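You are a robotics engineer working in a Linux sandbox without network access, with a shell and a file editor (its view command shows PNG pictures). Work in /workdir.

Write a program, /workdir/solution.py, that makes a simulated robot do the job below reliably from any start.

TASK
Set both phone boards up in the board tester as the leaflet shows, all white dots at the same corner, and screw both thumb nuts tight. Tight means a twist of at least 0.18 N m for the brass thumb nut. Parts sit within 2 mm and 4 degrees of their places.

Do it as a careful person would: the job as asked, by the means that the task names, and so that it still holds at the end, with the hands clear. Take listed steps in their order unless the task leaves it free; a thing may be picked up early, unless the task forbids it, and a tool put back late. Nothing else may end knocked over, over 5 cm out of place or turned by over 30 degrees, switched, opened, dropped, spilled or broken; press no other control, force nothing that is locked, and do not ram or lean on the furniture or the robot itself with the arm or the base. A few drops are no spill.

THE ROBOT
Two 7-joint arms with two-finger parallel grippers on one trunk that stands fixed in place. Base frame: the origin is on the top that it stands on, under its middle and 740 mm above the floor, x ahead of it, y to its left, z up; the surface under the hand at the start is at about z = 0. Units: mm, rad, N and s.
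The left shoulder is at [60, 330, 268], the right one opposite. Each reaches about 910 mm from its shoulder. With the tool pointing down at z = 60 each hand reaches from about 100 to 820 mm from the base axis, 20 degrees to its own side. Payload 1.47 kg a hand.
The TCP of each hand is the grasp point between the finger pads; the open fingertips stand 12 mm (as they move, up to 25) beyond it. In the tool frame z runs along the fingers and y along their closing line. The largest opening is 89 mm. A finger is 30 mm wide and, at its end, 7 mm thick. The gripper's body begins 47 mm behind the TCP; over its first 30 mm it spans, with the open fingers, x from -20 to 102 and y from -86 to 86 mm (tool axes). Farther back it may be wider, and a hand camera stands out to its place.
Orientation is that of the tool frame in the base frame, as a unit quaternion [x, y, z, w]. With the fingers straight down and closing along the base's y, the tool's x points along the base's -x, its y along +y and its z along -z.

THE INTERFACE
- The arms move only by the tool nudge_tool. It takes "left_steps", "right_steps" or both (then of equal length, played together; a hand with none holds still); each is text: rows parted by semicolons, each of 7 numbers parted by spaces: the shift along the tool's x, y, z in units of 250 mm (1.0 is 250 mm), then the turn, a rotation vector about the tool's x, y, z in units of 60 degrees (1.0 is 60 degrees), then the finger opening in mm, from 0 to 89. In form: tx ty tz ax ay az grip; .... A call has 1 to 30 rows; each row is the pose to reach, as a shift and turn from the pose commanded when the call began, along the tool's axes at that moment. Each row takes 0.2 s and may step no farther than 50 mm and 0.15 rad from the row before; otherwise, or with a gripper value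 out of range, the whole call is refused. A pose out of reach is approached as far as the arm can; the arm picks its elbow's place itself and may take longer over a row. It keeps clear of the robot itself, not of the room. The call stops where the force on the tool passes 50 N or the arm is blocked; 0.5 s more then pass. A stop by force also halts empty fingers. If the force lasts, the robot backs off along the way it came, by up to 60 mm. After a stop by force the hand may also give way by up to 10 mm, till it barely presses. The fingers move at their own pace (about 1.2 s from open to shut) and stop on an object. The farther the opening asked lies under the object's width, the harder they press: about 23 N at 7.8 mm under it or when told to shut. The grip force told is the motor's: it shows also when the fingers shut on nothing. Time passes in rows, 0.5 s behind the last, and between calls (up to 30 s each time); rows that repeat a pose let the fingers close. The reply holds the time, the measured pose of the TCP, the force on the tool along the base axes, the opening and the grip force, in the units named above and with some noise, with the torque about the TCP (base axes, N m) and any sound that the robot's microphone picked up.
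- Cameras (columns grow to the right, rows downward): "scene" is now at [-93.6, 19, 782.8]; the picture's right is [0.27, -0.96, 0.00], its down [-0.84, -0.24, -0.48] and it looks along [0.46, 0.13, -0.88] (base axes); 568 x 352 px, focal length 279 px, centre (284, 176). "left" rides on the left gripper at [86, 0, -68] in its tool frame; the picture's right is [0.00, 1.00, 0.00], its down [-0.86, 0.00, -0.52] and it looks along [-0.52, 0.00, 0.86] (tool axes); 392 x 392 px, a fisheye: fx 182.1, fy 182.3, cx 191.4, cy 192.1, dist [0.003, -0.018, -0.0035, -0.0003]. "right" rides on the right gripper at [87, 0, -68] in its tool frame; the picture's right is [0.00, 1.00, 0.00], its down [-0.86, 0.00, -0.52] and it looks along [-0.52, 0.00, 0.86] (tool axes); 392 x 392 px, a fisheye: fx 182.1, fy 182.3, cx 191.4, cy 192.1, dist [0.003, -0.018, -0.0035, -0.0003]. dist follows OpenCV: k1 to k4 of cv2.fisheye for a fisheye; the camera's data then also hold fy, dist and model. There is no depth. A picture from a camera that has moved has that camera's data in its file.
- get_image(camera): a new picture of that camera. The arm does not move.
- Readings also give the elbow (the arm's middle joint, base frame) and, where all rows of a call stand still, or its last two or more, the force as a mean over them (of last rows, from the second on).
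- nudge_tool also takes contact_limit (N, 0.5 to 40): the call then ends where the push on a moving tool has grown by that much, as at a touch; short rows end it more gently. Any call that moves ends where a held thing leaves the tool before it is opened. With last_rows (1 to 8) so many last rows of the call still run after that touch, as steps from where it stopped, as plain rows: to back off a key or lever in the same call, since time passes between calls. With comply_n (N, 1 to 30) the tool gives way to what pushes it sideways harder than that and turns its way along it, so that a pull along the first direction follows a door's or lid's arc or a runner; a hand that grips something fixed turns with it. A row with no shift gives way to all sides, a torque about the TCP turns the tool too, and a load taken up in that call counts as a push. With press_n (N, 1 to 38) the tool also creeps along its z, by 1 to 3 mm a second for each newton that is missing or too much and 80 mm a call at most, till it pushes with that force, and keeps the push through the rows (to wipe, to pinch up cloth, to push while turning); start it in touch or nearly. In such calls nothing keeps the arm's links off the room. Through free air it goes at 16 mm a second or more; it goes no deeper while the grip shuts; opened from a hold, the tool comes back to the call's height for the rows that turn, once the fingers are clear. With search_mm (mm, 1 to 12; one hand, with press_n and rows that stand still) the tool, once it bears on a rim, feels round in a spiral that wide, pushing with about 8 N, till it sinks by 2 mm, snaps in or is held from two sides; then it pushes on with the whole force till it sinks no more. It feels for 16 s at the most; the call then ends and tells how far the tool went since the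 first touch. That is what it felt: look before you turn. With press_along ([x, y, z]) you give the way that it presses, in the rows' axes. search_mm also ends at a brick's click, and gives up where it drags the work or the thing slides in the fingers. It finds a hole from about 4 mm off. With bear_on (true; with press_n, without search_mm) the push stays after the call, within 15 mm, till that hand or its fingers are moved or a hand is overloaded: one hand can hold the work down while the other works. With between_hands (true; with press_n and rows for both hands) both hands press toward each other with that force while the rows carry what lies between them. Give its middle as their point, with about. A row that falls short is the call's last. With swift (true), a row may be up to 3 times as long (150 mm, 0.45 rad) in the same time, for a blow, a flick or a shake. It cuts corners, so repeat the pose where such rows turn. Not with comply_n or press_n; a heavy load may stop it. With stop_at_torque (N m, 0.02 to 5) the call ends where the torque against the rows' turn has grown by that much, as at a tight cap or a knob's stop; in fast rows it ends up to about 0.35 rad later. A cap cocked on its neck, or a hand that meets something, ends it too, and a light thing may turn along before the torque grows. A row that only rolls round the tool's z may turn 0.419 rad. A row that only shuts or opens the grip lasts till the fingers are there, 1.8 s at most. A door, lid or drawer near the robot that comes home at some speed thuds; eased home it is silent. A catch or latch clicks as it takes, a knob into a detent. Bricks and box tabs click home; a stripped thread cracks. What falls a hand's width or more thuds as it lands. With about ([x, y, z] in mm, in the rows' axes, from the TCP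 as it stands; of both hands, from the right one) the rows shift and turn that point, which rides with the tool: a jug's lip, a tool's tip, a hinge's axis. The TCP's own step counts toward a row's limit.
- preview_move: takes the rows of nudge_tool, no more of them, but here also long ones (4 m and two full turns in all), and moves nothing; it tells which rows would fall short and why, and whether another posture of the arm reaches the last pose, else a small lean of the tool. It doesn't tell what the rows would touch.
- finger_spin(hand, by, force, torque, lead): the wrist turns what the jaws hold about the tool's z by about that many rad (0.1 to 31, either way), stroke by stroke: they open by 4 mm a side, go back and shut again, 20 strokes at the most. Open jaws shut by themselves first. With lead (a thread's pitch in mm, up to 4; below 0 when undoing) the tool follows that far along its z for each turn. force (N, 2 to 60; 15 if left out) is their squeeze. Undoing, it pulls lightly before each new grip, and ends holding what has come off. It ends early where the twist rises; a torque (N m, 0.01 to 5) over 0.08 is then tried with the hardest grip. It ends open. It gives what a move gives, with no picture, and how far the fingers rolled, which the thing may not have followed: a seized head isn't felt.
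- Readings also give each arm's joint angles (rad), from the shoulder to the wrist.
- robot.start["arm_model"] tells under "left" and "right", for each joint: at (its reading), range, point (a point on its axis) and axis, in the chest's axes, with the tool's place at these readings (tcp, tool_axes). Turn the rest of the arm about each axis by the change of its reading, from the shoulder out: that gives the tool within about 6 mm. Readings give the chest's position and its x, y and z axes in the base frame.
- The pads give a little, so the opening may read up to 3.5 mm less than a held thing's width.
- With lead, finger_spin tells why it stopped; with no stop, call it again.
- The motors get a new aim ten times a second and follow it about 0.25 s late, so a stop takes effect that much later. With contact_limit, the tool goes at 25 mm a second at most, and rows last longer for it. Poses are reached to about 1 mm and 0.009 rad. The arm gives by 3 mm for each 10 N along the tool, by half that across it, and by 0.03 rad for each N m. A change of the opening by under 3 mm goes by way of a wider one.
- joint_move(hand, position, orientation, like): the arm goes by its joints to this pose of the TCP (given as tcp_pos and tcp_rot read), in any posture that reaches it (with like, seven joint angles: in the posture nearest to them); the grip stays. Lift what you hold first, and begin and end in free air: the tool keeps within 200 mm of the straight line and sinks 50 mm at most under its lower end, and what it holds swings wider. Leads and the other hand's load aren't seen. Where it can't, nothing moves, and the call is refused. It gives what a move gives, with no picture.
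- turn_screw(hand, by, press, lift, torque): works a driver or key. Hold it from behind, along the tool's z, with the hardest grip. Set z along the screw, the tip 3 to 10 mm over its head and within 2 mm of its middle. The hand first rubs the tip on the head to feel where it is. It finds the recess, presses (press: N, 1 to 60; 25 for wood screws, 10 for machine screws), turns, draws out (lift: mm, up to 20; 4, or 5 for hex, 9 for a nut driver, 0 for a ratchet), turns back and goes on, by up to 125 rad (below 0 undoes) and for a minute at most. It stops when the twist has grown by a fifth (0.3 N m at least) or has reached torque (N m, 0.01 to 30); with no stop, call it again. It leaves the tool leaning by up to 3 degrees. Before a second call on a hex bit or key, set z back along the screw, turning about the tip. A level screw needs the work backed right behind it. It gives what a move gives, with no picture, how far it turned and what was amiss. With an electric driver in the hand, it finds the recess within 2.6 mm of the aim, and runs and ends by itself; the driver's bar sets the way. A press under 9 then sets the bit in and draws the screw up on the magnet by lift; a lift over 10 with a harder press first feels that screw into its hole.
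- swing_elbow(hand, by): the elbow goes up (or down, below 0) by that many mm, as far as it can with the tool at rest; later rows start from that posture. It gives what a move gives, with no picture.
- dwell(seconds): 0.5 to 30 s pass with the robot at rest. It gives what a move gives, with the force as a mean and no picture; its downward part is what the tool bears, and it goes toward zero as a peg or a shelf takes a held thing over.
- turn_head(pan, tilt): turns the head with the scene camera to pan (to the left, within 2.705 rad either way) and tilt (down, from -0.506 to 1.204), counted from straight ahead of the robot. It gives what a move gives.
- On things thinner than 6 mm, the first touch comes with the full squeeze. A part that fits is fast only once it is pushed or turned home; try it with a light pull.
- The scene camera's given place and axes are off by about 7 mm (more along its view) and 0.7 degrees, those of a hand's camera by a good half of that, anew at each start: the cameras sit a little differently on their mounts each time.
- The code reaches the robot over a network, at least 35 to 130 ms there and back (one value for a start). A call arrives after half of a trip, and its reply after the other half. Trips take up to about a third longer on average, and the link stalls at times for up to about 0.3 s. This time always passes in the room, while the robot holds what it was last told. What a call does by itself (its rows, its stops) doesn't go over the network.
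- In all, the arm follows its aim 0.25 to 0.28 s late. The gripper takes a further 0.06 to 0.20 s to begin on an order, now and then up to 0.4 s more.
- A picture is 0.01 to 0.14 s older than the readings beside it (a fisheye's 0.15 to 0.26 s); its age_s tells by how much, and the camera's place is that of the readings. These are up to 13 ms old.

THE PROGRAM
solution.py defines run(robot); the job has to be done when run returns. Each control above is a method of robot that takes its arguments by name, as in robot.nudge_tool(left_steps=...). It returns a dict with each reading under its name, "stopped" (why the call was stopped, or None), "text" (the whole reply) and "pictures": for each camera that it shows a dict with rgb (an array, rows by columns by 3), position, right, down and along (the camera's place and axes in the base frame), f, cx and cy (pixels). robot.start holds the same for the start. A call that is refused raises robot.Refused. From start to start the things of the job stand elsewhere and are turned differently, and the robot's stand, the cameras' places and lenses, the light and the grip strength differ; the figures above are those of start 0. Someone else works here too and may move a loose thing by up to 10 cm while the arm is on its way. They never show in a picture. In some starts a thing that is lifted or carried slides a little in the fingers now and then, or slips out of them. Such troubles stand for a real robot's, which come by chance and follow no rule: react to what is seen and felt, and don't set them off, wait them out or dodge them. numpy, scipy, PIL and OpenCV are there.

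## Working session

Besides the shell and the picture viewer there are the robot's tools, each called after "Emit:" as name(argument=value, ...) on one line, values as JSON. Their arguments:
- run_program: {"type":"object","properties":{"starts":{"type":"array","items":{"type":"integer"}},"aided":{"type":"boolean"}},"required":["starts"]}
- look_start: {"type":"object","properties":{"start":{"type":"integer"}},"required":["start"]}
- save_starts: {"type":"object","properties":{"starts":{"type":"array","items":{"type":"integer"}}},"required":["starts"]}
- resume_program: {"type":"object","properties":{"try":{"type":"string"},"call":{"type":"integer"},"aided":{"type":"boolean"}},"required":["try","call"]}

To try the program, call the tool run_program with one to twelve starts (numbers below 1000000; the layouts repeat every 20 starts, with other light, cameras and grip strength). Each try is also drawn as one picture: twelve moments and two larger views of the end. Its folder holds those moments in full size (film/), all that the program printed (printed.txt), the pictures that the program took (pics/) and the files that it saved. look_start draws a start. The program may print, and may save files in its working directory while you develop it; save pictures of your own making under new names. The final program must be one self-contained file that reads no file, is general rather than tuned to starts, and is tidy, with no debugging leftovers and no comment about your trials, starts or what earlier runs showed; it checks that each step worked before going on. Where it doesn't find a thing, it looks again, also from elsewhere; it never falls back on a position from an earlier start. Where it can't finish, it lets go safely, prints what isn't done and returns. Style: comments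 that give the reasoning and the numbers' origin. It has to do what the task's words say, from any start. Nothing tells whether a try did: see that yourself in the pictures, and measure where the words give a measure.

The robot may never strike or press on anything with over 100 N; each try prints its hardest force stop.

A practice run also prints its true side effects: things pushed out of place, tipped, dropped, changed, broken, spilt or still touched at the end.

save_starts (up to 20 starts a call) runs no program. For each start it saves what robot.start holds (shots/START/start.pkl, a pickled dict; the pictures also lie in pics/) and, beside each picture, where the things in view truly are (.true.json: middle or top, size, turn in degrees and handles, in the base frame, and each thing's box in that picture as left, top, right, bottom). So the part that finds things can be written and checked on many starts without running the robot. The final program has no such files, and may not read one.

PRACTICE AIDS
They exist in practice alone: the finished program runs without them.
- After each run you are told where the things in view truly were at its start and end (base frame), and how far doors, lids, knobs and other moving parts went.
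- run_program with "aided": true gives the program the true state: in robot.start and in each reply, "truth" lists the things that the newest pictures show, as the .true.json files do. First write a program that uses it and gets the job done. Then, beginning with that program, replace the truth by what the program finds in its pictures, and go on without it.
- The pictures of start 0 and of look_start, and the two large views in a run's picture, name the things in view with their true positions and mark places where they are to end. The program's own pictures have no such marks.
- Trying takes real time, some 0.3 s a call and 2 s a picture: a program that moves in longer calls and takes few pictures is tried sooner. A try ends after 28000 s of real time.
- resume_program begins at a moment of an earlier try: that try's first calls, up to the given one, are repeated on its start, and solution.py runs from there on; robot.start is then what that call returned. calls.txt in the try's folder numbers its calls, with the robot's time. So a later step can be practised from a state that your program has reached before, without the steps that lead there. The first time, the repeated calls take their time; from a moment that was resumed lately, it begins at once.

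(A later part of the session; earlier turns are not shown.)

```bash
cd /workdir && cat src/a_head.py src/b_vision.py | head -620
```

```text
"""Set both phone boards up in the board tester and screw its two thumb nuts tight.

The leaflet's order is: black locating plate, green signal board, orange pin plate, blue
logic board, red pressure plate, two brass nuts. All white dots lie at one corner and the
boards' narrow tabs point away from it.

Things are found by colour in the hand cameras' pictures and then measured by fitting their
edges. Each part is looked at again just before it is taken, in the hand just before it is
set down, and in its place afterwards; a part that is not where it belongs is taken again.
What has slipped out of the fingers is searched for; a nut that has tipped over is stood up,
and a part that has landed upside down is turned over by passing it to the other hand.

Units are mm, rad and N. A pose is a 4 x 4 matrix in the base frame.
"""
from dataclasses import dataclass

import cv2
import numpy as np
from scipy.ndimage import gaussian_filter1d, map_coordinates
from scipy.optimize import least_squares
from scipy.spatial.transform import Rotation

UP = np.array([0.0, 0.0, 1.0])
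inv = np.linalg.inv
norm = np.linalg.norm
rad = np.radians


class Setback(Exception):
    """A step did not work out; a fresh look and another attempt may mend it."""


class Missing(Exception):
    """A thing was not found within reach, although the whole bench was searched."""


class Unfinished(Exception):
    """The job cannot go on."""


# ---------------------------------------------------------------------------- geometry

def wrap(angle):
    return (angle + np.pi) % (2 * np.pi) - np.pi


def pose(place=(0, 0, 0), turn=(0, 0, 0)):
    """The pose with this position and rotation vector."""
    result = np.eye(4)
    result[:3, :3] = Rotation.from_rotvec(np.array(turn, float)).as_matrix()
    result[:3, 3] = place
    return result


def level(place, yaw):
    return pose(place, (0, 0, yaw))


def shifted(frame, by):
    return pose(by) @ frame


def at_height(frame, z):
    return shifted(frame, (0, 0, z - frame[2, 3]))


def apply(frame, points):
    return np.asarray(points, float) @ frame[:3, :3].T + frame[:3, 3]


def turn_of(frame):
    return Rotation.from_matrix(frame[:3, :3]).as_rotvec()


def yaw_of(frame):
    return np.arctan2(frame[1, 0], frame[0, 0])


def tilt_of(frame):
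    return np.arccos(np.clip(frame[2, 2], -1, 1))


def apart(a, b):
    """The horizontal distance of two poses."""
    return norm(a[:2, 3] - b[:2, 3])


def close(a, b, distance, angle):
    step = inv(a) @ b
    return norm(step[:3, 3]) < distance and norm(turn_of(step)) < angle


def turn_between(a, b):
    """The shortest rotation vector that takes unit vector a to b."""
    axis = np.cross(a, b)
    if norm(axis) < 1e-9:
        return np.zeros(3) if a @ b > 0 else np.array([np.pi, 0, 0])
    return axis / norm(axis) * np.arctan2(norm(axis), a @ b)


FLIP = pose(turn=(np.pi, 0, 0))


def tool_pose(place, yaw, lean=(0, 0, 0)):
    """Fingers down, camera side toward yaw, then leant by a rotation vector in tool axes."""
    return level(place, yaw) @ FLIP @ pose(turn=lean)


def yaw_and_lean(tool):
    lean = turn_between(-UP, tool[:3, 2])
    upright = pose(turn=-lean) @ tool
    return yaw_of(upright), upright[:3, :3].T @ lean


# ---------------------------------------------------------------------------- the things
# A part's frame lies in the middle of its underside, z up, with the white dot toward
# (-x, -y). The sizes were measured in calibrated close-ups and by touch.

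def box(x0, x1, y0, y1):
    return np.array([(x0, y0), (x1, y0), (x1, y1), (x0, y1)], float)


def disc(x, y, radius, count=16):
    angle = np.arange(count) * 2 * np.pi / count
    return np.c_[x + radius * np.cos(angle), y + radius * np.sin(angle)]


def edge_points(polygon, top, depth, spacing, inset=0.0):
    """Rows of (x, y, z, outward normal x, y, depth of the side face below that edge)."""
    rows = []
    for a, b in zip(polygon, np.roll(polygon, -1, axis=0)):
        length = norm(b - a)
        way = (b - a) / length
        count = max(1, round((length - 2 * inset) / spacing))
        for s in inset + (np.arange(count) + 0.5) / count * (length - 2 * inset):
            rows.append([*(a + way * s), top, way[1], -way[0], depth])
    return np.array(rows)


def ring_points(x, y, radius, top, depth=0.0, count=10):
    normals = disc(0, 0, 1, count)
    return np.c_[normals * radius + (x, y), np.full(count, top), normals, np.full(count, depth)]


@dataclass(eq=False)
class Shape:
    name: str
    colour: str
    outline: np.ndarray     # counter-clockwise
    top: float              # height of the main upper face
    edges: np.ndarray       # see edge_points
    patches: list           # (colour, polygon) painted over the main colour
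    seat: float = 0.0       # height of the underside in the finished stack
    dot: tuple = None

    @property
    def width(self):
        return np.ptp(self.outline[:, 1])

    @property
    def length(self):
        return np.ptp(self.outline[:, 0])


POST_X = 48.0
POST_TOP = 58.0
THREAD_TOP = 52.0
BASE_TOP = 20.0
DOT_RADIUS = 3.5


def plate(name, colour, width, top, seat, patches=()):
    outline = box(-60, 60, -width / 2, width / 2)
    dot = (-54.2, 6 - width / 2)
    edges = [edge_points(outline, top, top, 3.5, inset=4), ring_points(*dot, DOT_RADIUS, top),
             ring_points(POST_X, 0, 3.4, top), ring_points(-POST_X, 0, 3.4, top)]
    edges += [edge_points(polygon, top, 0, 3.5, inset=1) for _, polygon in patches]
    return Shape(name, colour, outline, top, np.vstack(edges), list(patches), seat, dot)


def board(name, colour, seat, chips):
    """A 1.2 mm board with chips 1.5 high. These end only 1 mm from its long sides, where
    the two edges would blur into one, so those stretches are left out."""
    outline = np.array([(-31, -13), (31, -13), (31, 3), (19, 3), (19, 13), (-31, 13)], float)
    rim, edges, patches = edge_points(outline, 1.2, 1.2, 1.5, inset=1), [], []
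    for chip_colour, x0, x1 in chips:
        rim = rim[(rim[:, 0] < x0 - 1.5) | (rim[:, 0] > x1 + 1.5)]
        patches.append((chip_colour, box(x0, x1, -12, 12)))
        points = edge_points(patches[-1][1], 2.7, 1.5, 2, inset=1.5)
        edges.append(points[np.abs(points[:, 3]) > 0.5])
    return Shape(name, colour, outline, 1.2, np.vstack([rim, *edges]), patches, seat)


def underside(shape, colour, height):
    """The same part lying upside down, on its chips or on its pocket's walls."""
    outline = shape.outline[::-1] * (1, -1)
    windows = [patch for patch in shape.patches if patch[0] is None]
    edges = [edge_points(outline, height, shape.top, shape.width / 14, inset=shape.width / 12)]
    edges += [edge_points(polygon, height, 0, 3.5, inset=1) for _, polygon in windows]
    edges += [ring_points(x, 0, 3.4, height) for x in (-POST_X, POST_X) if shape.dot]
    return Shape(shape.name, colour, outline, height, np.vstack(edges), windows)


# The base's rounded rim shows as an edge 1 mm under its top.
BASE = Shape("tester base", "grey", box(-75, 75, -45, 45), BASE_TOP,
             np.vstack([edge_points(box(-74.85, 74.85, -44.85, 44.85), 19, 19, 4, inset=2),
                        ring_points(-66.8, -36.2, DOT_RADIUS, BASE_TOP)]),
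             [(None, box(-64, 64, -30, 30))], dot=(-66.8, -36.2))
LOCATING = plate("locating plate", "black", 52, 6.0, 20.0)
SIGNAL = board("signal board", "green", 26.0, [("grey", -22, -6.1), ("grey", 0.1, 12)])
PIN = plate("pin plate", "orange", 44, 6.0, 29.0)
LOGIC = board("logic board", "blue", 35.0, [("copper", -20, -8.1), ("black", -3, 11)])
PRESSURE = plate("pressure plate", "red", 40, 8.0, 38.0, [(None, box(-14, 14, -7, 7))])
STACK = [LOCATING, SIGNAL, PIN, LOGIC, PRESSURE]
BOARDS = [SIGNAL, LOGIC]
CHIP_TOP = 2.7
WALL = 3.0      # the height of the walls round a board's pocket
UNDERSIDE = {shape: underside(shape, colour, height) for shape, colour, height in (
    (LOCATING, "black", 9.0), (SIGNAL, "bare green", CHIP_TOP), (PIN, "orange", 9.0),
    (LOGIC, "blue", CHIP_TOP), (PRESSURE, "red", 8.0))}

# The nut is a knurled head on a narrower hub. Its top face ends 0.6 mm short of the knurl.
NUT_RADIUS, NUT_HEIGHT, HUB_RADIUS, HUB_HEIGHT, BORE_RADIUS = 13.0, 15.0, 8.0, 6.0, 3.1
HEAD_HEIGHT, HEAD_MIDDLE = NUT_HEIGHT - HUB_HEIGHT, (HUB_HEIGHT + NUT_HEIGHT) / 2
NUT = Shape("thumb nut", "brass", disc(0, 0, NUT_RADIUS), NUT_HEIGHT,
            np.vstack([ring_points(0, 0, NUT_RADIUS - 0.6, NUT_HEIGHT, HEAD_HEIGHT, 40),
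                       ring_points(0, 0, BORE_RADIUS, NUT_HEIGHT, count=12)]),
            [(None, disc(0, 0, 4))], seat=46.0)
NUT_ON_HEAD = Shape(NUT.name, NUT.colour, NUT.outline, NUT_HEIGHT,
                    np.vstack([ring_points(0, 0, NUT_RADIUS - 0.6, HEAD_HEIGHT, HEAD_HEIGHT, 30),
                               ring_points(0, 0, HUB_RADIUS - 0.4, NUT_HEIGHT, HUB_HEIGHT, 30),
                               ring_points(0, 0, BORE_RADIUS, NUT_HEIGHT, count=12)]), NUT.patches)

# The leaflet is a sheet 420 wide that leans back by 1 in 2 up to a height of 265.
LEAFLET_HALF, LEAFLET_SLOPE, LEAFLET_TOP = 210.0, 0.5, 265.0


def fingertip(opening):
    """How far the fingertips stand beyond the TCP. They swing on 55 mm links; the formula
    fits touches on the table at openings from 15 to 89 within 0.3 mm."""
    return 25.5 - 55 + np.sqrt(55 ** 2 - (opening / 2 - 8.5) ** 2)


def finger_corners(opening, side):
    """Corners, in the tool frame, of a hull round one finger and its links."""
    tip, pad = fingertip(opening), opening / 2
    section = [(pad, tip), (pad + 8, tip), (pad + 14, tip - 35), (pad + 42, -47), (pad, -47)]
    return np.array([(x, side * y, z) for x in (-15, 15) for y, z in section])


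# Corners of the gripper's body with its camera.
BODY = np.array([(x, y, z) for x in (-38, 38) for y in (-65, 65) for z in (-47, -250)]
                + [(102, y, z) for y in (-25, 25) for z in (-47, -95)], float)

# ---------------------------------------------------------------------------- pictures
# Pictures are balanced so that the table mat has this colour; grey things then come out
# neutral whatever the light and the camera's cast.
MAT = np.array([107.5, 152.4, 127.5])
# Per colour: share of red, share of green, spread of those, range of brightness (mat = 1).
COLOURS = {
    "mat": (0.277, 0.393, 0.022, 0.3, 2.0),
    "wood": (0.425, 0.338, 0.026, 0.3, 2.5),
    "grey": (0.333, 0.333, 0.025, 0.8, 9.0),
    "black": (0.325, 0.328, 0.030, 0.2, 0.85),
    "orange": (0.560, 0.310, 0.045, 0.4, 2.5),
    "red": (0.690, 0.170, 0.075, 0.3, 2.5),
    "blue": (0.190, 0.270, 0.070, 0.3, 2.0),
    "green": (0.260, 0.440, 0.050, 0.25, 1.4),
    "bare green": (0.215, 0.462, 0.040, 0.25, 0.9),
    "copper": (0.450, 0.310, 0.035, 0.7, 3.0),
    "brass": (0.500, 0.390, 0.050, 0.15, 3.0),
}


def likeness(image, colour):
    """From 0 to 1: how much each pixel of a balanced image looks like that colour."""
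    red, green, spread, darkest, brightest = COLOURS[colour]
    total = image.sum(-1) + 1e-3
    off = np.hypot(image[..., 0] / total - red, image[..., 1] / total - green) / spread
    bright = total / MAT.sum()
    gate = np.clip(np.minimum(bright / darkest - 1, 1 - bright / brightest) * 5 + 0.5, 0, 1)
    return (gate / (1 + (off / 1.5) ** 4)).astype(np.float32)


def balanced(rgb):
    """The white gripper body, always at the picture's foot, gives a first balance that is
    good enough to pick out the mat; the mat then sets colour and brightness."""
    image = rgb.astype(np.float32)
    rows, columns = image.shape[:2]
    body = image[int(0.86 * rows):int(0.94 * rows), int(0.4 * columns):int(0.6 * columns)]
    rough = image / np.median(body.reshape(-1, 3), axis=0)
    red, green, blue = np.moveaxis(rough, -1, 0)
    mat = (green > 1.2 * red) & (green > 1.07 * blue) & (green < 1.4 * blue) & (green > 0.25)
    if mat.sum() < 500:
        return (rough * 225).astype(np.float32)
    return (image / np.median(image[mat], axis=0) * MAT).astype(np.float32)


def camera_pose(picture):
    axes = np.array([picture["right"], picture["down"], picture["along"]]).T
    return pose(picture["position"], Rotation.from_matrix(axes).as_rotvec())


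class View:
    """A hand camera's picture with what is needed to measure in it."""

    def __init__(self, picture, mount, correction, opening):
        self.lens = picture
        self.image = balanced(picture["rgb"])
        self.given = camera_pose(picture)
        self.tool = self.given @ inv(mount)
        self.opening = opening
        self.correct(correction)

    def correct(self, correction):
        """Set the camera's true pose, and mask what the hand itself hides."""
        self.camera = self.given @ correction
        rows, columns = self.image.shape[:2]
        v, u = np.mgrid[:rows, :columns]
        # The image circle ends 195 px from the centre, the gripper's body begins 115 px
        # below it.
        u, v = (u - self.lens["cx"]) / self.lens["f"], (v - self.lens["cy"]) / self.lens["f"]
        self.free = ((np.hypot(u, v) < 1.02) & (v < 0.6)).astype(np.uint8)
        for side in (1, -1):
            self.hide(apply(self.tool, finger_corners(self.opening, side)))

    def hide(self, corners):
        hull = cv2.convexHull(np.round(self.project(corners)).astype(np.int32))
        cv2.fillConvexPoly(self.free, hull, 0)
        cv2.polylines(self.free, [hull], True, 0, 4)

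    def project(self, points, camera=None):
        """Pixels of points in the base frame, by OpenCV's fisheye model."""
        camera = self.camera if camera is None else camera
        local = (points - camera[:3, 3]) @ camera[:3, :3]
        radius = np.hypot(local[..., 0], local[..., 1]) + 1e-9
        angle = np.minimum(np.arctan2(radius, local[..., 2]), 1.5)
        bent = angle * np.polyval([*self.lens["dist"][::-1], 1], angle ** 2) / radius
        return np.stack([self.lens["cx"] + self.lens["f"] * bent * local[..., 0],
                         self.lens["cy"] + self.lens["fy"] * bent * local[..., 1]], -1)

    def shows(self, pixels):
        return map_coordinates(self.free, [pixels[..., 1], pixels[..., 0]], order=0) > 0

    def colours(self, pixels):
        where = [pixels[..., 1], pixels[..., 0]]
        return np.stack([map_coordinates(self.image[..., c], where, order=1, mode="nearest")
                         for c in range(3)], -1)

    def plan(self, area, z, grain, frame=pose()):
        """A frame's plane at height z as a map (rows along y, columns along x): each cell's
        place, its colour, and whether the picture shows it."""
        x, y = np.meshgrid(np.arange(area[0], area[1], grain), np.arange(area[2], area[3], grain))
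        places = apply(frame, np.stack([x, y, np.full(x.shape, float(z))], -1))
        pixels = self.project(places).astype(np.float32)
        image = cv2.remap(self.image, pixels, None, cv2.INTER_LINEAR)
        return places, image, cv2.remap(self.free, pixels, None, cv2.INTER_NEAREST) > 0


# ---------------------------------------------------------------------------- finding

def stencil(polygon, yaw, reach, grain):
    """A turned polygon as a mask of 2 * reach + 1 cells a side."""
    mask = np.zeros((2 * reach + 1, 2 * reach + 1), np.uint8)
    corners = (polygon @ level((0, 0, 0), yaw)[:2, :2].T / grain + reach) * 16
    cv2.fillPoly(mask, [np.round(corners).astype(np.int32)], 1, shift=4)
    return mask


def mean_under(field, mask):
    return cv2.filter2D(field, -1, mask.astype(np.float32) / max(mask.sum(), 1),
                        borderType=cv2.BORDER_CONSTANT)


def template_score(fields, shape, yaw, grain):
    """For each cell, how well the shape fits there at this yaw: the share of its face in the
    right colours, less that of a border (3 to 9 mm out, clear of the blur) in them."""
    reach = int((norm(shape.outline, axis=1).max() + 13) / grain) + 1
    face = stencil(shape.outline, yaw, reach, grain)
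    away = cv2.distanceTransform(1 - face, cv2.DIST_L2, 3) * grain
    border = (away > 3) & (away <= 9)
    regions = {}
    for colour, polygon in shape.patches:
        patch = stencil(polygon, yaw, reach, grain)
        face = face * (1 - patch)
        if colour:
            regions[colour] = regions.get(colour, 0) | patch
    regions[shape.colour] = face
    shares = [mean_under(fields[colour], mask).clip(0) for colour, mask in regions.items()]
    # The ground may well share one colour with a board, but not all of them.
    spill = np.min([mean_under(fields[colour], border) for colour in regions], axis=0)
    return np.prod(shares, axis=0) ** (1 / min(len(shares), 2)) - len(shares) * spill


def colour_fields(shape, image, seen):
    """The likeness of a map to each of the shape's colours. The mat is kept out of the signal
    board's green. What is hidden counts a little: a part may lie half behind a finger."""
    names = {shape.colour} | {colour for colour, _ in shape.patches if colour}
    other = 1 - likeness(image, "mat")
    return {name: np.where(seen, likeness(image, name) * other, np.float32(0.3)) for name in names}


def colour_score(view, shape, where):
    """The template's score at just this pose."""
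    _, image, seen = view.plan((-100, 101, -100, 101), shape.top, 2.0, where)
    return template_score(colour_fields(shape, image, seen), shape, 0, 2.0)[50, 50]


def spot(view, shape, area, z, allowed):
    """Search a view for a shape whose top lies near height z. Returns (score, pose) for the
    best few places; allowed(places) tells where the shape may be."""
    grain = 2.0 if area[1] - area[0] < 300 or shape.width < 30 else 3.0
    places, image, seen = view.plan(area, z, grain)
    fields = colour_fields(shape, image, seen)
    length = norm(shape.outline, axis=1).max()
    step = rad(4 if length > 50 else 7.5)
    yaws = [0.0] if shape is NUT else np.arange(0, np.pi if length > 50 else 2 * np.pi, step)
    best, best_yaw = np.zeros(seen.shape), np.zeros(seen.shape)
    for yaw in yaws:
        score = template_score(fields, shape, yaw, grain)
        best_yaw[score > best] = yaw
        best = np.maximum(best, score)
    best *= allowed(places) & seen
    found = []
    while len(found) < 4 and best.max() > 0.1:
        cell = np.unravel_index(np.argmax(best), best.shape)
        found.append((float(best[cell]), level(places[cell] - shape.top * UP, best_yaw[cell])))
        best[norm(places - places[cell], axis=2) < 1.5 * length] = 0
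    return found


def dot_contrast(view, shape, where):
    """How much brighter the dot's place is than its surround (0 if hidden). The base's bare
    metal may shine as bright as its dot, so there the lettering on the dot's side counts too."""
    def brightness(points):
        pixels = view.project(apply(where, [(x, y, shape.top) for x, y in points]))
        return view.colours(pixels).min(-1).mean() if view.shows(pixels).all() else np.nan

    pairs = [(disc(*shape.dot, 5.2, 8), disc(*shape.dot, 1.5, 8))]
    if shape is BASE:
        pairs.append([[(x, y) for x in range(-35, 36, 2) for y in rows]
                      for rows in ([-37], [-32, -41.5])])
    return np.nansum([1 - brightness(dark) / (brightness(light) + 1e-3) for dark, light in pairs])


def find_leaflet(view):
    """(score, pose) of the middle of the leaflet's foot, x pointing into the leaflet: a
    straight edge with mat before it, paper behind it and mat again past its ends."""
    grain = 4.0
    places, image, seen = view.plan((300, 800, -500, 750), 0, grain)
    mat, paper = likeness(image, "mat") * seen, likeness(image, "grey") * seen
    reach = int((LEAFLET_HALF + 60) / grain)
    best = (0.0, None)
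    for yaw in rad(np.arange(-24, 25, 1.5)):
        def mean(field, *limits):
            return mean_under(field, stencil(box(*limits), yaw, reach, grain))
        half = LEAFLET_HALF
        score = (mean(paper, 2, 16, -half, half) - mean(paper, -16, -2, -half, half)
                 - mean(mat, 2, 100, -half, half)
                 - 0.25 * mean(paper, 2, 16, half, half + 40)
                 - 0.25 * mean(paper, 2, 16, -half - 40, -half))
        cell = np.unravel_index(np.argmax(score), score.shape)
        if score[cell] > best[0]:
            best = (float(score[cell]), level(places[cell], yaw))
    return best


# ---------------------------------------------------------------------------- measuring

def find_edges(view, shape, where, reach):
    """Look for each of the shape's edges within reach pixels of where it is expected.
    Returns the model points that should show, where each was seen, the direction in which
    that tells something, and whether a clear edge was there."""
    points, depth = shape.edges[:, :3], shape.edges[:, 5]
    normals = np.c_[shape.edges[:, 3:5], np.zeros(len(points))]
    eye = apply(inv(where), view.camera[:3, 3]) - points
    side = depth * (eye * normals).sum(1) / eye[:, 2]   # the side face's width as seen
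    usable = (side < 0.4) | (side > 5)      # a narrow glimpse of it blurs into the edge
    pixels = view.project(apply(where, points))
    along = view.project(apply(where, points + 0.1 * np.cross(UP, normals))) - pixels
    across = along[:, ::-1] * (1, -1) / (norm(along, axis=1)[:, None] + 1e-9)
    offsets = np.arange(-reach - 2, reach + 2.01, 0.25)
    lines = pixels[:, None] + across[:, None] * offsets[:, None]
    usable &= view.shows(pixels)
    colours = view.colours(lines)
    if shape.colour == "bare green":
        # It is as bright as the shaded mat and differs only in hue, by a tenth in the shares.
        shares = colours / (colours.sum(2, keepdims=True) + 1e-3)
        slope = gaussian_filter1d(900 * shares, 4.0, axis=1, order=1)
    else:
        slope = gaussian_filter1d(colours, 2.0, axis=1, order=1)
    slope = norm(slope, axis=2) * 4 * view.shows(lines)
    peak = np.zeros(slope.shape, bool)
    peak[:, 1:-1] = (slope[:, 1:-1] >= slope[:, :-2]) & (slope[:, 1:-1] > slope[:, 2:])
    merit = slope * peak * np.exp(-0.5 * (offsets / reach) ** 2) * (np.abs(offsets) <= reach)
    # A neighbour's edge may be the stronger one; it lacks the shape's colour 2 px to one side.
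    own = likeness(colours, shape.colour)
    own = np.maximum(np.roll(own, 8, axis=1), np.roll(own, -8, axis=1))
    best = np.clip(np.argmax(merit * (0.3 + own), axis=1), 1, len(offsets) - 2)
    before, top, after = (slope[np.arange(len(best)), best + k] for k in (-1, 0, 1))
    offset = offsets[best] + 0.125 * (before - after) / np.minimum(before - 2 * top + after, -1e-6)
    clear = merit.max(1) > 7    # the pictures' grain gives slopes of about 3 a pixel
    seen = pixels + across * np.clip(offset, -reach, reach)[:, None]
    return points[usable], seen[usable], across[usable], clear[usable]


@dataclass
class Fit:
    where: np.ndarray
    quality: float          # share of the expected edge points seen within 0.7 px
    count: int              # number of those points
    correction: np.ndarray  # further correction of the camera's pose

    @property
    def good(self):
        return self.quality > 0.6 and self.count > 20


# How far a fit may leave its starting pose, as standard deviations of x, y, z and the turns.
FLAT = (30, 30, 0.01, 1e-4, 1e-4, 0.5)
ANY_HEIGHT = (30, 30, 10, 1e-4, 1e-4, 0.5)
ANY_POSE = (30, 30, 10, 0.2, 0.2, 0.5)
UNMOVED = (2, 2, 2, 1e-4, 1e-4, 0.03)   # keeps a thing from sliding along edges with hidden ends
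# The camera sees a held thing at 45 degrees and cannot well tell its height from its x. Only
# its weight pulls on it, so what has changed since the grasp is put down to its height.
JUST_TAKEN = (3, 1, 1, 0.01, 0.005, 0.01)
IN_HAND = (1e-3, 0.5, 5, 1e-4, 0.002, 1e-4)
# The task puts the hand cameras' mounting error at a good half of 7 mm and 0.7 degrees.
MOUNT_SPREAD = (4, 4, 4, 0.01, 0.01, 0.01)


def fit_edges(views, shape, start, spread, reaches=(4, 2.5, 1.5, 1.5), calibrate=False):
    """Move the shape (and, to calibrate, the camera on its mount) till its edges lie on
    those in the views."""
    spread = np.array([*spread, *(MOUNT_SPREAD if calibrate else ())], float)
    if shape.name == NUT.name:
        spread[5] = 1e-4    # a round thing's turn does not show
    cameras = [view.camera for view in views]

    def unpack(x):
        x = x * spread
        return start @ pose(x[:3], x[3:6]), pose(x[6:9], x[9:]) if calibrate else np.eye(4)

    def misses(x):
        where, correction = unpack(x)
        return np.concatenate([
            ((view.project(apply(where, points), camera @ correction) - seen) * across).sum(1)
            for view, camera, (points, seen, across, _) in zip(views, cameras, edges)])

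    x = np.zeros(len(spread))
    for reach in reaches:
        where, correction = unpack(x)
        edges = []
        for view, camera in zip(views, cameras):
            view.camera = camera @ correction
            edges.append(find_edges(view, shape, where, reach))
            view.camera = camera
        clear = np.concatenate([item[3] for item in edges])
        if clear.sum() < 8:
            return Fit(start, 0.0, 0, np.eye(4))
        # Neighbouring points err alike, so the prior counts as if a point were good to 0.6 px.
        x = least_squares(lambda x: np.r_[misses(x)[clear], 0.6 * x], x, x_scale="jac",
                          loss="cauchy", f_scale=reach / 3.5, max_nfev=15).x
    hits = clear & (np.abs(misses(x)) < 0.7)
    where, correction = unpack(x)
    return Fit(where, float(hits.mean()), int(hits.sum()), correction)


def best_fit(views, shape, starts, spread):
    return max((fit_edges(views, shape, start, spread, (4, 2.5, 1.5)) for start in starts),
               key=lambda fit: fit.quality * (fit.count > 20))


def camera_shift(views, shape, near):
    """A first guess at how far the camera sits from its given place, and the pose of a thing
    that lies on the mat: each view has the thing displaced by just that much."""
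    x, y, z = near[:3, 3]
    places = []
    for view in views:
        found = spot(view, shape, (x - 130, x + 130, y - 130, y + 130), z + shape.top,
                     lambda _: True)
        rough = level((found[0][1] if found else near)[:3, 3], yaw_of(near))
        starts = [rough @ pose(step) for step in np.vstack([np.eye(3), -np.eye(3)]) * 4]
        places.append(best_fit([view], shape, starts, ANY_HEIGHT).where[:3, 3])
    terms = np.vstack([np.c_[np.eye(3, 2), -view.camera[:3, :3]] for view in views])
    best = least_squares(lambda guess: terms @ guess - np.concatenate(places), [x, y, 0, 0, 0],
                         loss="soft_l1").x
    return pose(best[2:]), level((*best[:2], 0), yaw_of(near))


def turned_to_dot(views, shape, fit, spread):
    """The fit or its half turn, whichever has the dot in its place. A dot stands out by 0.3
    at least, and a bare corner by under 0.05."""
    if not shape.dot:
        return fit
    options = (fit.where, fit.where @ level((0, 0, 0), np.pi))
    contrasts = [dot_contrast(views[0], shape, option) for option in options]
    if max(contrasts) - max(min(contrasts), 0) < 0.15:
        return Fit(fit.where, 0.0, 0, np.eye(4))
    return fit_edges(views, shape, options[np.argmax(contrasts)], spread, (2, 1.5))


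def leanings(view, shape, rough):
    """Poses, tipped four ways from a rough one, at which the shape's outline has its colours
    just inside and not just outside. That works from farther off than its edges do."""
    own = np.max(list(colour_fields(shape, view.image, view.free > 0).values()), axis=0)
    own = cv2.GaussianBlur(own, (0, 0), 2.5)
    rim = edge_points(shape.outline, shape.top, 0, shape.width / 6)
    offsets = np.array([-3, -1, 1, 3]) * shape.width / 22
    points = np.vstack([rim[:, :3] + rim[:, 3:] * offset for offset in offsets])
    inside = np.repeat(offsets < 0, len(rim))

    def misfit(x):
        pixels = view.project(apply(rough @ pose(x[:3], x[3:]), points))
        return map_coordinates(own, pixels.T[::-1], order=1, output=float) - inside

    results = [least_squares(misfit, (0, 0, 0, x, y, 0), x_scale=(3, 3, 6, 0.2, 0.1, 0.05),
                             max_nfev=25).x for x in (-0.3, 0.3) for y in (-0.3, 0.3)]
    return [rough @ pose(x[:3], x[3:]) for x in results]
```

```bash
cd /workdir && cat src/a_head.py src/b_vision.py | tail -n +621; cat src/c_arm.py
```

```text
def measure(views, shape, rough):
    """The best fit near a rough pose: lying flat if that fits, else leaning on something."""
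    starts = [level(apply(rough, (x, 0, 0)), yaw_of(rough)) for x in (0, -3, 3)]
    flat = turned_to_dot(views, shape, best_fit(views, shape, starts, ANY_HEIGHT), ANY_HEIGHT)
    if flat.quality > 0.93 or shape is BASE:
        return flat
    starts = [rough, flat.where, *leanings(views[0], shape, rough)]
    leaning = turned_to_dot(views, shape, best_fit(views, shape, starts, ANY_POSE), ANY_POSE)
    return leaning if leaning.quality > flat.quality + 0.05 else flat


def believable(view, shape, fit):
    """Edges fit by chance here and there, but not with the right colours between them (true
    fits score 0.38 and more, false ones under 0.2), nor at a height where things can lie."""
    return (fit.good and -25 < fit.where[2, 3] < 70 and tilt_of(fit.where) < rad(65)
            and colour_score(view, shape, fit.where) > 0.3)


def nut_patch(view, near):
    """The pixels round a nut near this point, with how surely each shows brass and how
    surely the bore. Lit or shaded, brass has a blue share under 0.16; wood has 0.25."""
    share = view.image / (view.image.sum(-1, keepdims=True) + 1e-3)
    brass = np.clip((0.23 - share[..., 2]) / 0.07, 0, 1) * (share[..., 1] > 0.34) * view.free
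    size = 15 * view.lens["f"] / norm(view.camera[:3, 3] - near)
    bright = view.image.mean(-1)
    kernel = cv2.getStructuringElement(cv2.MORPH_ELLIPSE, (int(0.6 * size) | 1,) * 2)
    dip = 1 - bright / (cv2.morphologyEx(bright, cv2.MORPH_CLOSE, kernel) + 1)
    grid = np.mgrid[:brass.shape[0], :brass.shape[1]][::-1].reshape(2, -1).T
    middle = view.project(near)
    for _ in range(4):      # slide onto the middle of the brass
        close = grid[norm(grid - middle, axis=1) < 1.2 * size]
        weight = brass[close[:, 1], close[:, 0]] + 1e-6
        middle = weight @ close / weight.sum() if len(close) else middle
    pixels = grid[(norm(grid - middle, axis=1) < 1.3 * size) & (grid.sum(1) % 2 == 0)]
    pixels = pixels[view.shows(pixels)]
    brass, dip = (field[pixels[:, 1], pixels[:, 0]] for field in (brass, dip))
    return middle, pixels, brass, brass * np.clip(3 * dip - 0.4, 0, 1)


def fit_nut(views, near):
    """A nut's pose however it lies, from its silhouette and its bore in a few views.
    Returns the pose and the mean squared misfit."""
    ways = disc(0, 0, 1, 24)
    rim = np.c_[ways, np.zeros(24)]
    head = np.vstack([rim * NUT_RADIUS + z * UP for z in (HUB_HEIGHT, NUT_HEIGHT)])
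    hub = np.vstack([rim * HUB_RADIUS + z * UP for z in (0, HUB_HEIGHT)])
    patches = [nut_patch(view, near) for view in views]
    if min(len(patch[1]) for patch in patches) < 50:
        return level(near, 0), 1.0
    centre = least_squares(lambda point: np.concatenate(
        [view.project(point) - patch[0] for view, patch in zip(views, patches)]), near).x
    reaches = [patch[1] @ ways.T for patch in patches]

    def placed(x, axis):
        return (pose(centre + x[:3], turn_between(UP, axis)) @ pose(turn=(*x[3:], 0))
                @ pose(-9.7 * UP))     # the middle of its bulk is 9.7 above its foot

    def misfit(x, axis):
        where = placed(x, axis)
        rows = []
        for view, reach, (_, _, brass, dark) in zip(views, reaches, patches):
            def inside(points):
                limits = (view.project(apply(where, points)) @ ways.T).max(0)
                return 0.5 - 0.5 * np.tanh((reach - limits).max(1))
            from_above = apply(inv(where), view.camera[:3, 3])[2] > HEAD_MIDDLE
            rows += [np.maximum(inside(head), inside(hub)) - brass,
                     inside(rim * BORE_RADIUS + NUT_HEIGHT * from_above * UP) - dark]
        return np.concatenate(rows)

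    axes = [-UP] + [np.array([*(way * np.sin(tilt)), np.cos(tilt)])
                    for tilt in rad((30, 60, 90, 120)) for way in disc(0, 0, 1, 12)]
    axes.sort(key=lambda axis: norm(misfit(np.zeros(5), axis)))
    results = [(least_squares(misfit, np.zeros(5), args=(axis,), x_scale=(1, 1, 1, 0.1, 0.1),
                              max_nfev=15), axis) for axis in [UP] + axes[:5]]
    best, axis = min(results, key=lambda item: item[0].cost)
    return placed(best.x, axis), float(np.mean(best.fun ** 2))

# ---------------------------------------------------------------------------- moving

OPEN = 89.0
HOVER = 100.0   # with the TCP this high, fingertips and load pass 10 mm over the posts
TOUCH = 4.0     # N; well over the force reading's noise, and harmless to a bare board
THREAD_PITCH = 1.0      # of the M6 posts
TIGHT = 0.3             # N m; the 0.18 asked for, with a wide margin
ENOUGH = 0.22           # N m; a weak grip (17 N) slips on the knurl at about 0.25
# Either arm's joint angles at its parking place with the elbow straight up, by the arm's model.
AT_REST = [-0.56, -0.68, 0.0, 2.36, 0.0, 1.45, -2.13]


def line(start, end, turn=None, stride=40.0, swing=0.12):
    """Tool poses from start to end, a stride and a swing apart at most. These stay a fifth
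    under a row's limits. The yaw changes by turn, or else the short way round."""
    (yaw, lean), (end_yaw, end_lean) = yaw_and_lean(start), yaw_and_lean(end)
    turn = wrap(end_yaw - yaw) if turn is None else turn
    shift = end[:3, 3] - start[:3, 3]
    count = int(max(norm(shift) / stride, np.hypot(turn, norm(end_lean - lean)) / swing)) + 1
    return [tool_pose(start[:3, 3] + shift * s, yaw + turn * s, lean + (end_lean - lean) * s)
            for s in np.arange(1, count + 1) / count]


class Arm:
    """One arm with its hand and camera. Every move starts from the measured pose."""

    def __init__(self, robot, side):
        self.robot, self.side = robot, side
        self.sign = 1 if side == "left" else -1
        self.shoulder = np.array([60.0, 330.0 * self.sign])
        self.reply = robot.start
        self.opening = OPEN
        self.mount = inv(self.tool) @ camera_pose(robot.start["pictures"][side])
        self.correction = np.eye(4)
        self.calibrated = False
        self.leaflet = None
        self.barred = []        # poses that it could not get down to
        self.stalled = False    # whether it has fallen short since it last made way

    def reading(self, name):
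        return self.reply[f"{self.side}_{name}"]

    @property
    def tool(self):
        turn = Rotation.from_quat(self.reading("tcp_rot")).as_rotvec()
        return pose(self.reading("tcp_pos"), turn)

    @property
    def gap(self):
        return self.reading("finger_gap")

    def view(self, picture):
        return View(picture, self.mount, self.correction, self.gap)

    def look(self):
        self.play([self.tool])      # a picture is up to 0.26 s old: let the arm come to rest
        return self.view(self.robot.get_image(camera=self.side)["pictures"][self.side])

    def rows(self, poses):
        """The poses as rows, their rotation vectors running on past half a circle."""
        rows, turn = [], np.zeros(3)
        for item in poses:
            step = inv(self.tool) @ item
            short = turn_of(step)
            around = short * (1 - 2 * np.pi / (norm(short) + 1e-9))
            turn = around if norm(turn) > 2 and short @ turn < 0 else short
            values = (*step[:3, 3] / 250, *turn / rad(60), self.opening)
            rows.append(" ".join(f"{value:.6f}" for value in values))
        return {f"{self.side}_steps": ";".join(rows)}

    def play(self, poses, **options):
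        """Run through the poses; returns why the robot stopped early, or None. Twenty rows
        a call keep each call's turn under half a circle."""
        for first in range(0, len(poses), 20):
            batch = poses[first:first + 20]
            self.reply = self.robot.nudge_tool(**self.rows(batch), **options)
            if self.reply["stopped"]:
                return self.reply["stopped"]
            if not close(self.tool, batch[-1], 9, 0.028):
                self.stalled = True
                return "it fell short"
        return None

    def move(self, poses):
        reason = self.play(poses)
        if reason:
            raise Setback(f"the {self.side} arm stopped: {reason}")

    def grip(self, opening):
        self.opening = float(np.clip(opening, 0, OPEN))
        self.play([self.tool])

    def holds(self, width):
        """The pads give, so the opening may read up to 3.5 mm under the thing's width."""
        return -4.5 < self.gap - width < 2.5 and self.reading("finger_force") > 5

    def rise(self, z=HOVER):
        """Straight up. A call also ends where something leaves the fingers, so it is repeated."""
        for _ in range(3):
            if self.tool[2, 3] < z - 3:
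                self.play(line(self.tool, at_height(self.tool, z), stride=15.0))
        if self.tool[2, 3] < z - 10:
            raise Setback(f"the {self.side} hand does not come up")

    def feel(self, end, limit=TOUCH):
        """Creep to a pose and tell whether something was touched. At 1.5 mm a row the stop's
        delay of 0.25 s adds 2 mm, which the arm's give turns into 6 N."""
        return bool(self.play(line(self.tool, end, stride=1.5), contact_limit=limit))

    def steer(self, end):
        """One step toward a pose. The joints stick and then jump by almost a millimetre, so
        it takes out only part of the sideways miss, and none of a small one."""
        shift = end[:3, 3] - self.tool[:3, 3]
        turn = turn_of(end @ inv(self.tool))
        shift[:2] *= 0.6 if norm(shift[:2]) > 0.3 else 0
        turn *= 0.6 * (np.abs(turn) > 0.004)
        aim = pose(self.tool[:3, 3] + shift, turn) @ pose(turn=turn_of(self.tool))
        return self.play(line(self.tool, aim, stride=2.0), contact_limit=2 * TOUCH)

    def reaches(self, poses):
        return "every row is in reach" in self.robot.preview_move(**self.rows(poses))["text"]

    def move_joints(self, end, like):
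        """Go to a pose in the posture nearest to these joint angles. The tool may sink by
        50 mm on the way."""
        self.reply = self.robot.joint_move(
            hand=self.side, position=end[:3, 3].tolist(), like=like,
            orientation=Rotation.from_rotvec(turn_of(end)).as_quat().tolist())

    def make_way(self, end):
        """Make sure that the arm can get down to a pose. Near its own foot it folds up and
        the elbow has to swing out sideways; to the inner side (third joint over 0) it meets
        the trunk, and only a move by the joints brings it across. The preview may miss that."""
        here, angles = self.tool, list(self.reading("joint angles"))
        inward = norm(here[:2, 3] - self.shoulder) < 260 and angles[2] > 0
        if inward and (self.stalled or not self.reaches(line(here, end, stride=20))):
            self.stalled = False
            angles[2] = angles[4] = -1.0
            self.rise(here[2, 3] + 50)
            self.move_joints(self.tool, angles)
            self.move(line(self.tool, here, stride=15))
        if not self.reaches(line(self.tool, end, stride=20)):
            self.barred.append(end)
            raise Setback(f"the {self.side} arm cannot get down there")

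    def approach(self, end, over=0.0, fall=9.0):
        """Come down till so far over a pose, or till something is met; the last steps are of
        3 mm, since joints that keep moving one way jump least."""
        self.make_way(end)
        end = shifted(end, over * UP)
        if not self.play(line(self.tool, shifted(end, fall * UP), stride=5.0), contact_limit=TOUCH):
            for height in np.arange(fall - 3, -1, -3):
                if self.steer(shifted(end, height * UP)):
                    break

    def settle(self, end, within):
        """Get within so many mm of a pose, as far as a few more steps can."""
        for _ in range(6):
            if close(self.tool, end, within, 0.012) or self.steer(end):
                break

    def press(self, search=0):
        """Press down lightly, for 2 s or till feeling round so many mm has found a hole."""
        rows = self.rows([self.tool] * (2 if search else 10))
        down = (self.tool[:3, :3].T @ -UP).tolist()
        self.reply = self.robot.nudge_tool(**rows, press_n=8, press_along=down,
                                           **({"search_mm": search} if search else {}))

    def drag(self, end, stride, force):
        """Slide what lies under the fingertips along: they grip it better than the ground does."""
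        end = at_height(end, self.tool[2, 3])
        self.play([self.tool] * 3 + line(self.tool, end, stride=stride) + [end], press_n=force)

    def spin(self, by, torque):
        """Turn the nut between the fingers, for a minute at most, and tell whether the twist
        rose to this torque."""
        self.reply = self.robot.finger_spin(hand=self.side, by=by, torque=torque,
                                            lead=THREAD_PITCH * np.sign(by))
        self.opening = self.gap
        return "rose to the torque" in self.reply["text"]

    def clearance(self, tool, opening=OPEN):
        """The room between the hand and the leaflet, which is too light to be felt."""
        hand = np.vstack([BODY, finger_corners(opening, 1), finger_corners(opening, -1)])
        x, y, z = apply(inv(self.leaflet) @ tool, hand).T
        in_front = (LEAFLET_SLOPE * z - x).min() / np.hypot(1, LEAFLET_SLOPE)
        # Its ends are found less well than its foot: 30 mm are added there.
        return max(in_front, y.min() - LEAFLET_HALF - 30, -y.max() - LEAFLET_HALF - 30,
                   z.min() - LEAFLET_TOP)

    def lift_elbow(self):
        """The elbow sinks as the wrist is turned to and fro, from 560 till near 370 the
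        shoulder is at the end of its range; it does not come up again by itself."""
        if self.reading("elbow")[2] < 440 and abs(self.twist(self.tool)) < 2:
            self.reply = self.robot.swing_elbow(hand=self.side, by=120)

    def bearing(self, tool):
        return np.arctan2(*(tool[:2, 3] - self.shoulder)[::-1])

    def twist(self, tool):
        """About what the last joint reads at this pose; it ends at 175 degrees either way."""
        return wrap(yaw_and_lean(tool)[0] - self.bearing(tool))

    def route(self, end):
        """Up, across and down to a pose, high enough to clear the leaflet and turning the way
        that the wrist allows. Returns the legs as (from, to, turn), or None if out of reach."""
        start = self.tool
        short = wrap(yaw_and_lean(end)[0] - yaw_and_lean(start)[0])
        wrist = (self.sign * self.reading("joint angles")[6]
                 - wrap(self.bearing(end) - self.bearing(start)))
        for turn in sorted((short, short - 2 * np.pi * np.sign(short)),
                           key=lambda turn: abs(wrist + turn)):
            if abs(wrist + turn) > rad(240):    # more than the elbow could make up for
                continue
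            for z in np.arange(HOVER, 330, 20):
                up, over = (at_height(item, max(z, item[2, 3])) for item in (start, end))
                if all(self.clearance(item) > 20 for item in line(up, over, turn)):
                    break
            legs = [(start, up, None), (up, over, turn), (over, end, None)]
            if self.reaches([item for leg in legs for item in line(*leg, stride=150, swing=0.6)]):
                return legs
        return None

    def travel(self, end):
        legs = self.route(end)
        if legs is None:
            raise Setback(f"the {self.side} arm cannot get there")
        self.move([item for leg in legs for item in line(*leg, stride=30)])

    @property
    def wound(self):
        """Passing through a straight shoulder or wrist can leave the third or the fifth joint
        half a turn round, and much of the bench is then out of reach."""
        return np.abs(self.reading("joint angles"))[[2, 4]].max() > 2.2

    def park(self):
        """Go out of the other arm's way, and unwind there, well over the leaflet's top."""
        rest = tool_pose((300, 480 * self.sign, LEAFLET_TOP + 55), -np.pi / 2 * self.sign)
        if self.wound or apart(self.tool, rest) > 30:
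            if self.route(rest):
                self.travel(rest)
            else:
                self.rise(rest[2, 3])
                self.play(line(self.tool, rest))
            contorted = np.abs(np.subtract(self.reading("joint angles"), AT_REST)).max() > 1.3
            if contorted or apart(self.tool, rest) > 30:
                self.move_joints(rest, AT_REST)
            if self.wound or apart(self.tool, rest) > 30:
                raise Setback(f"the {self.side} arm does not get out of the way")
```

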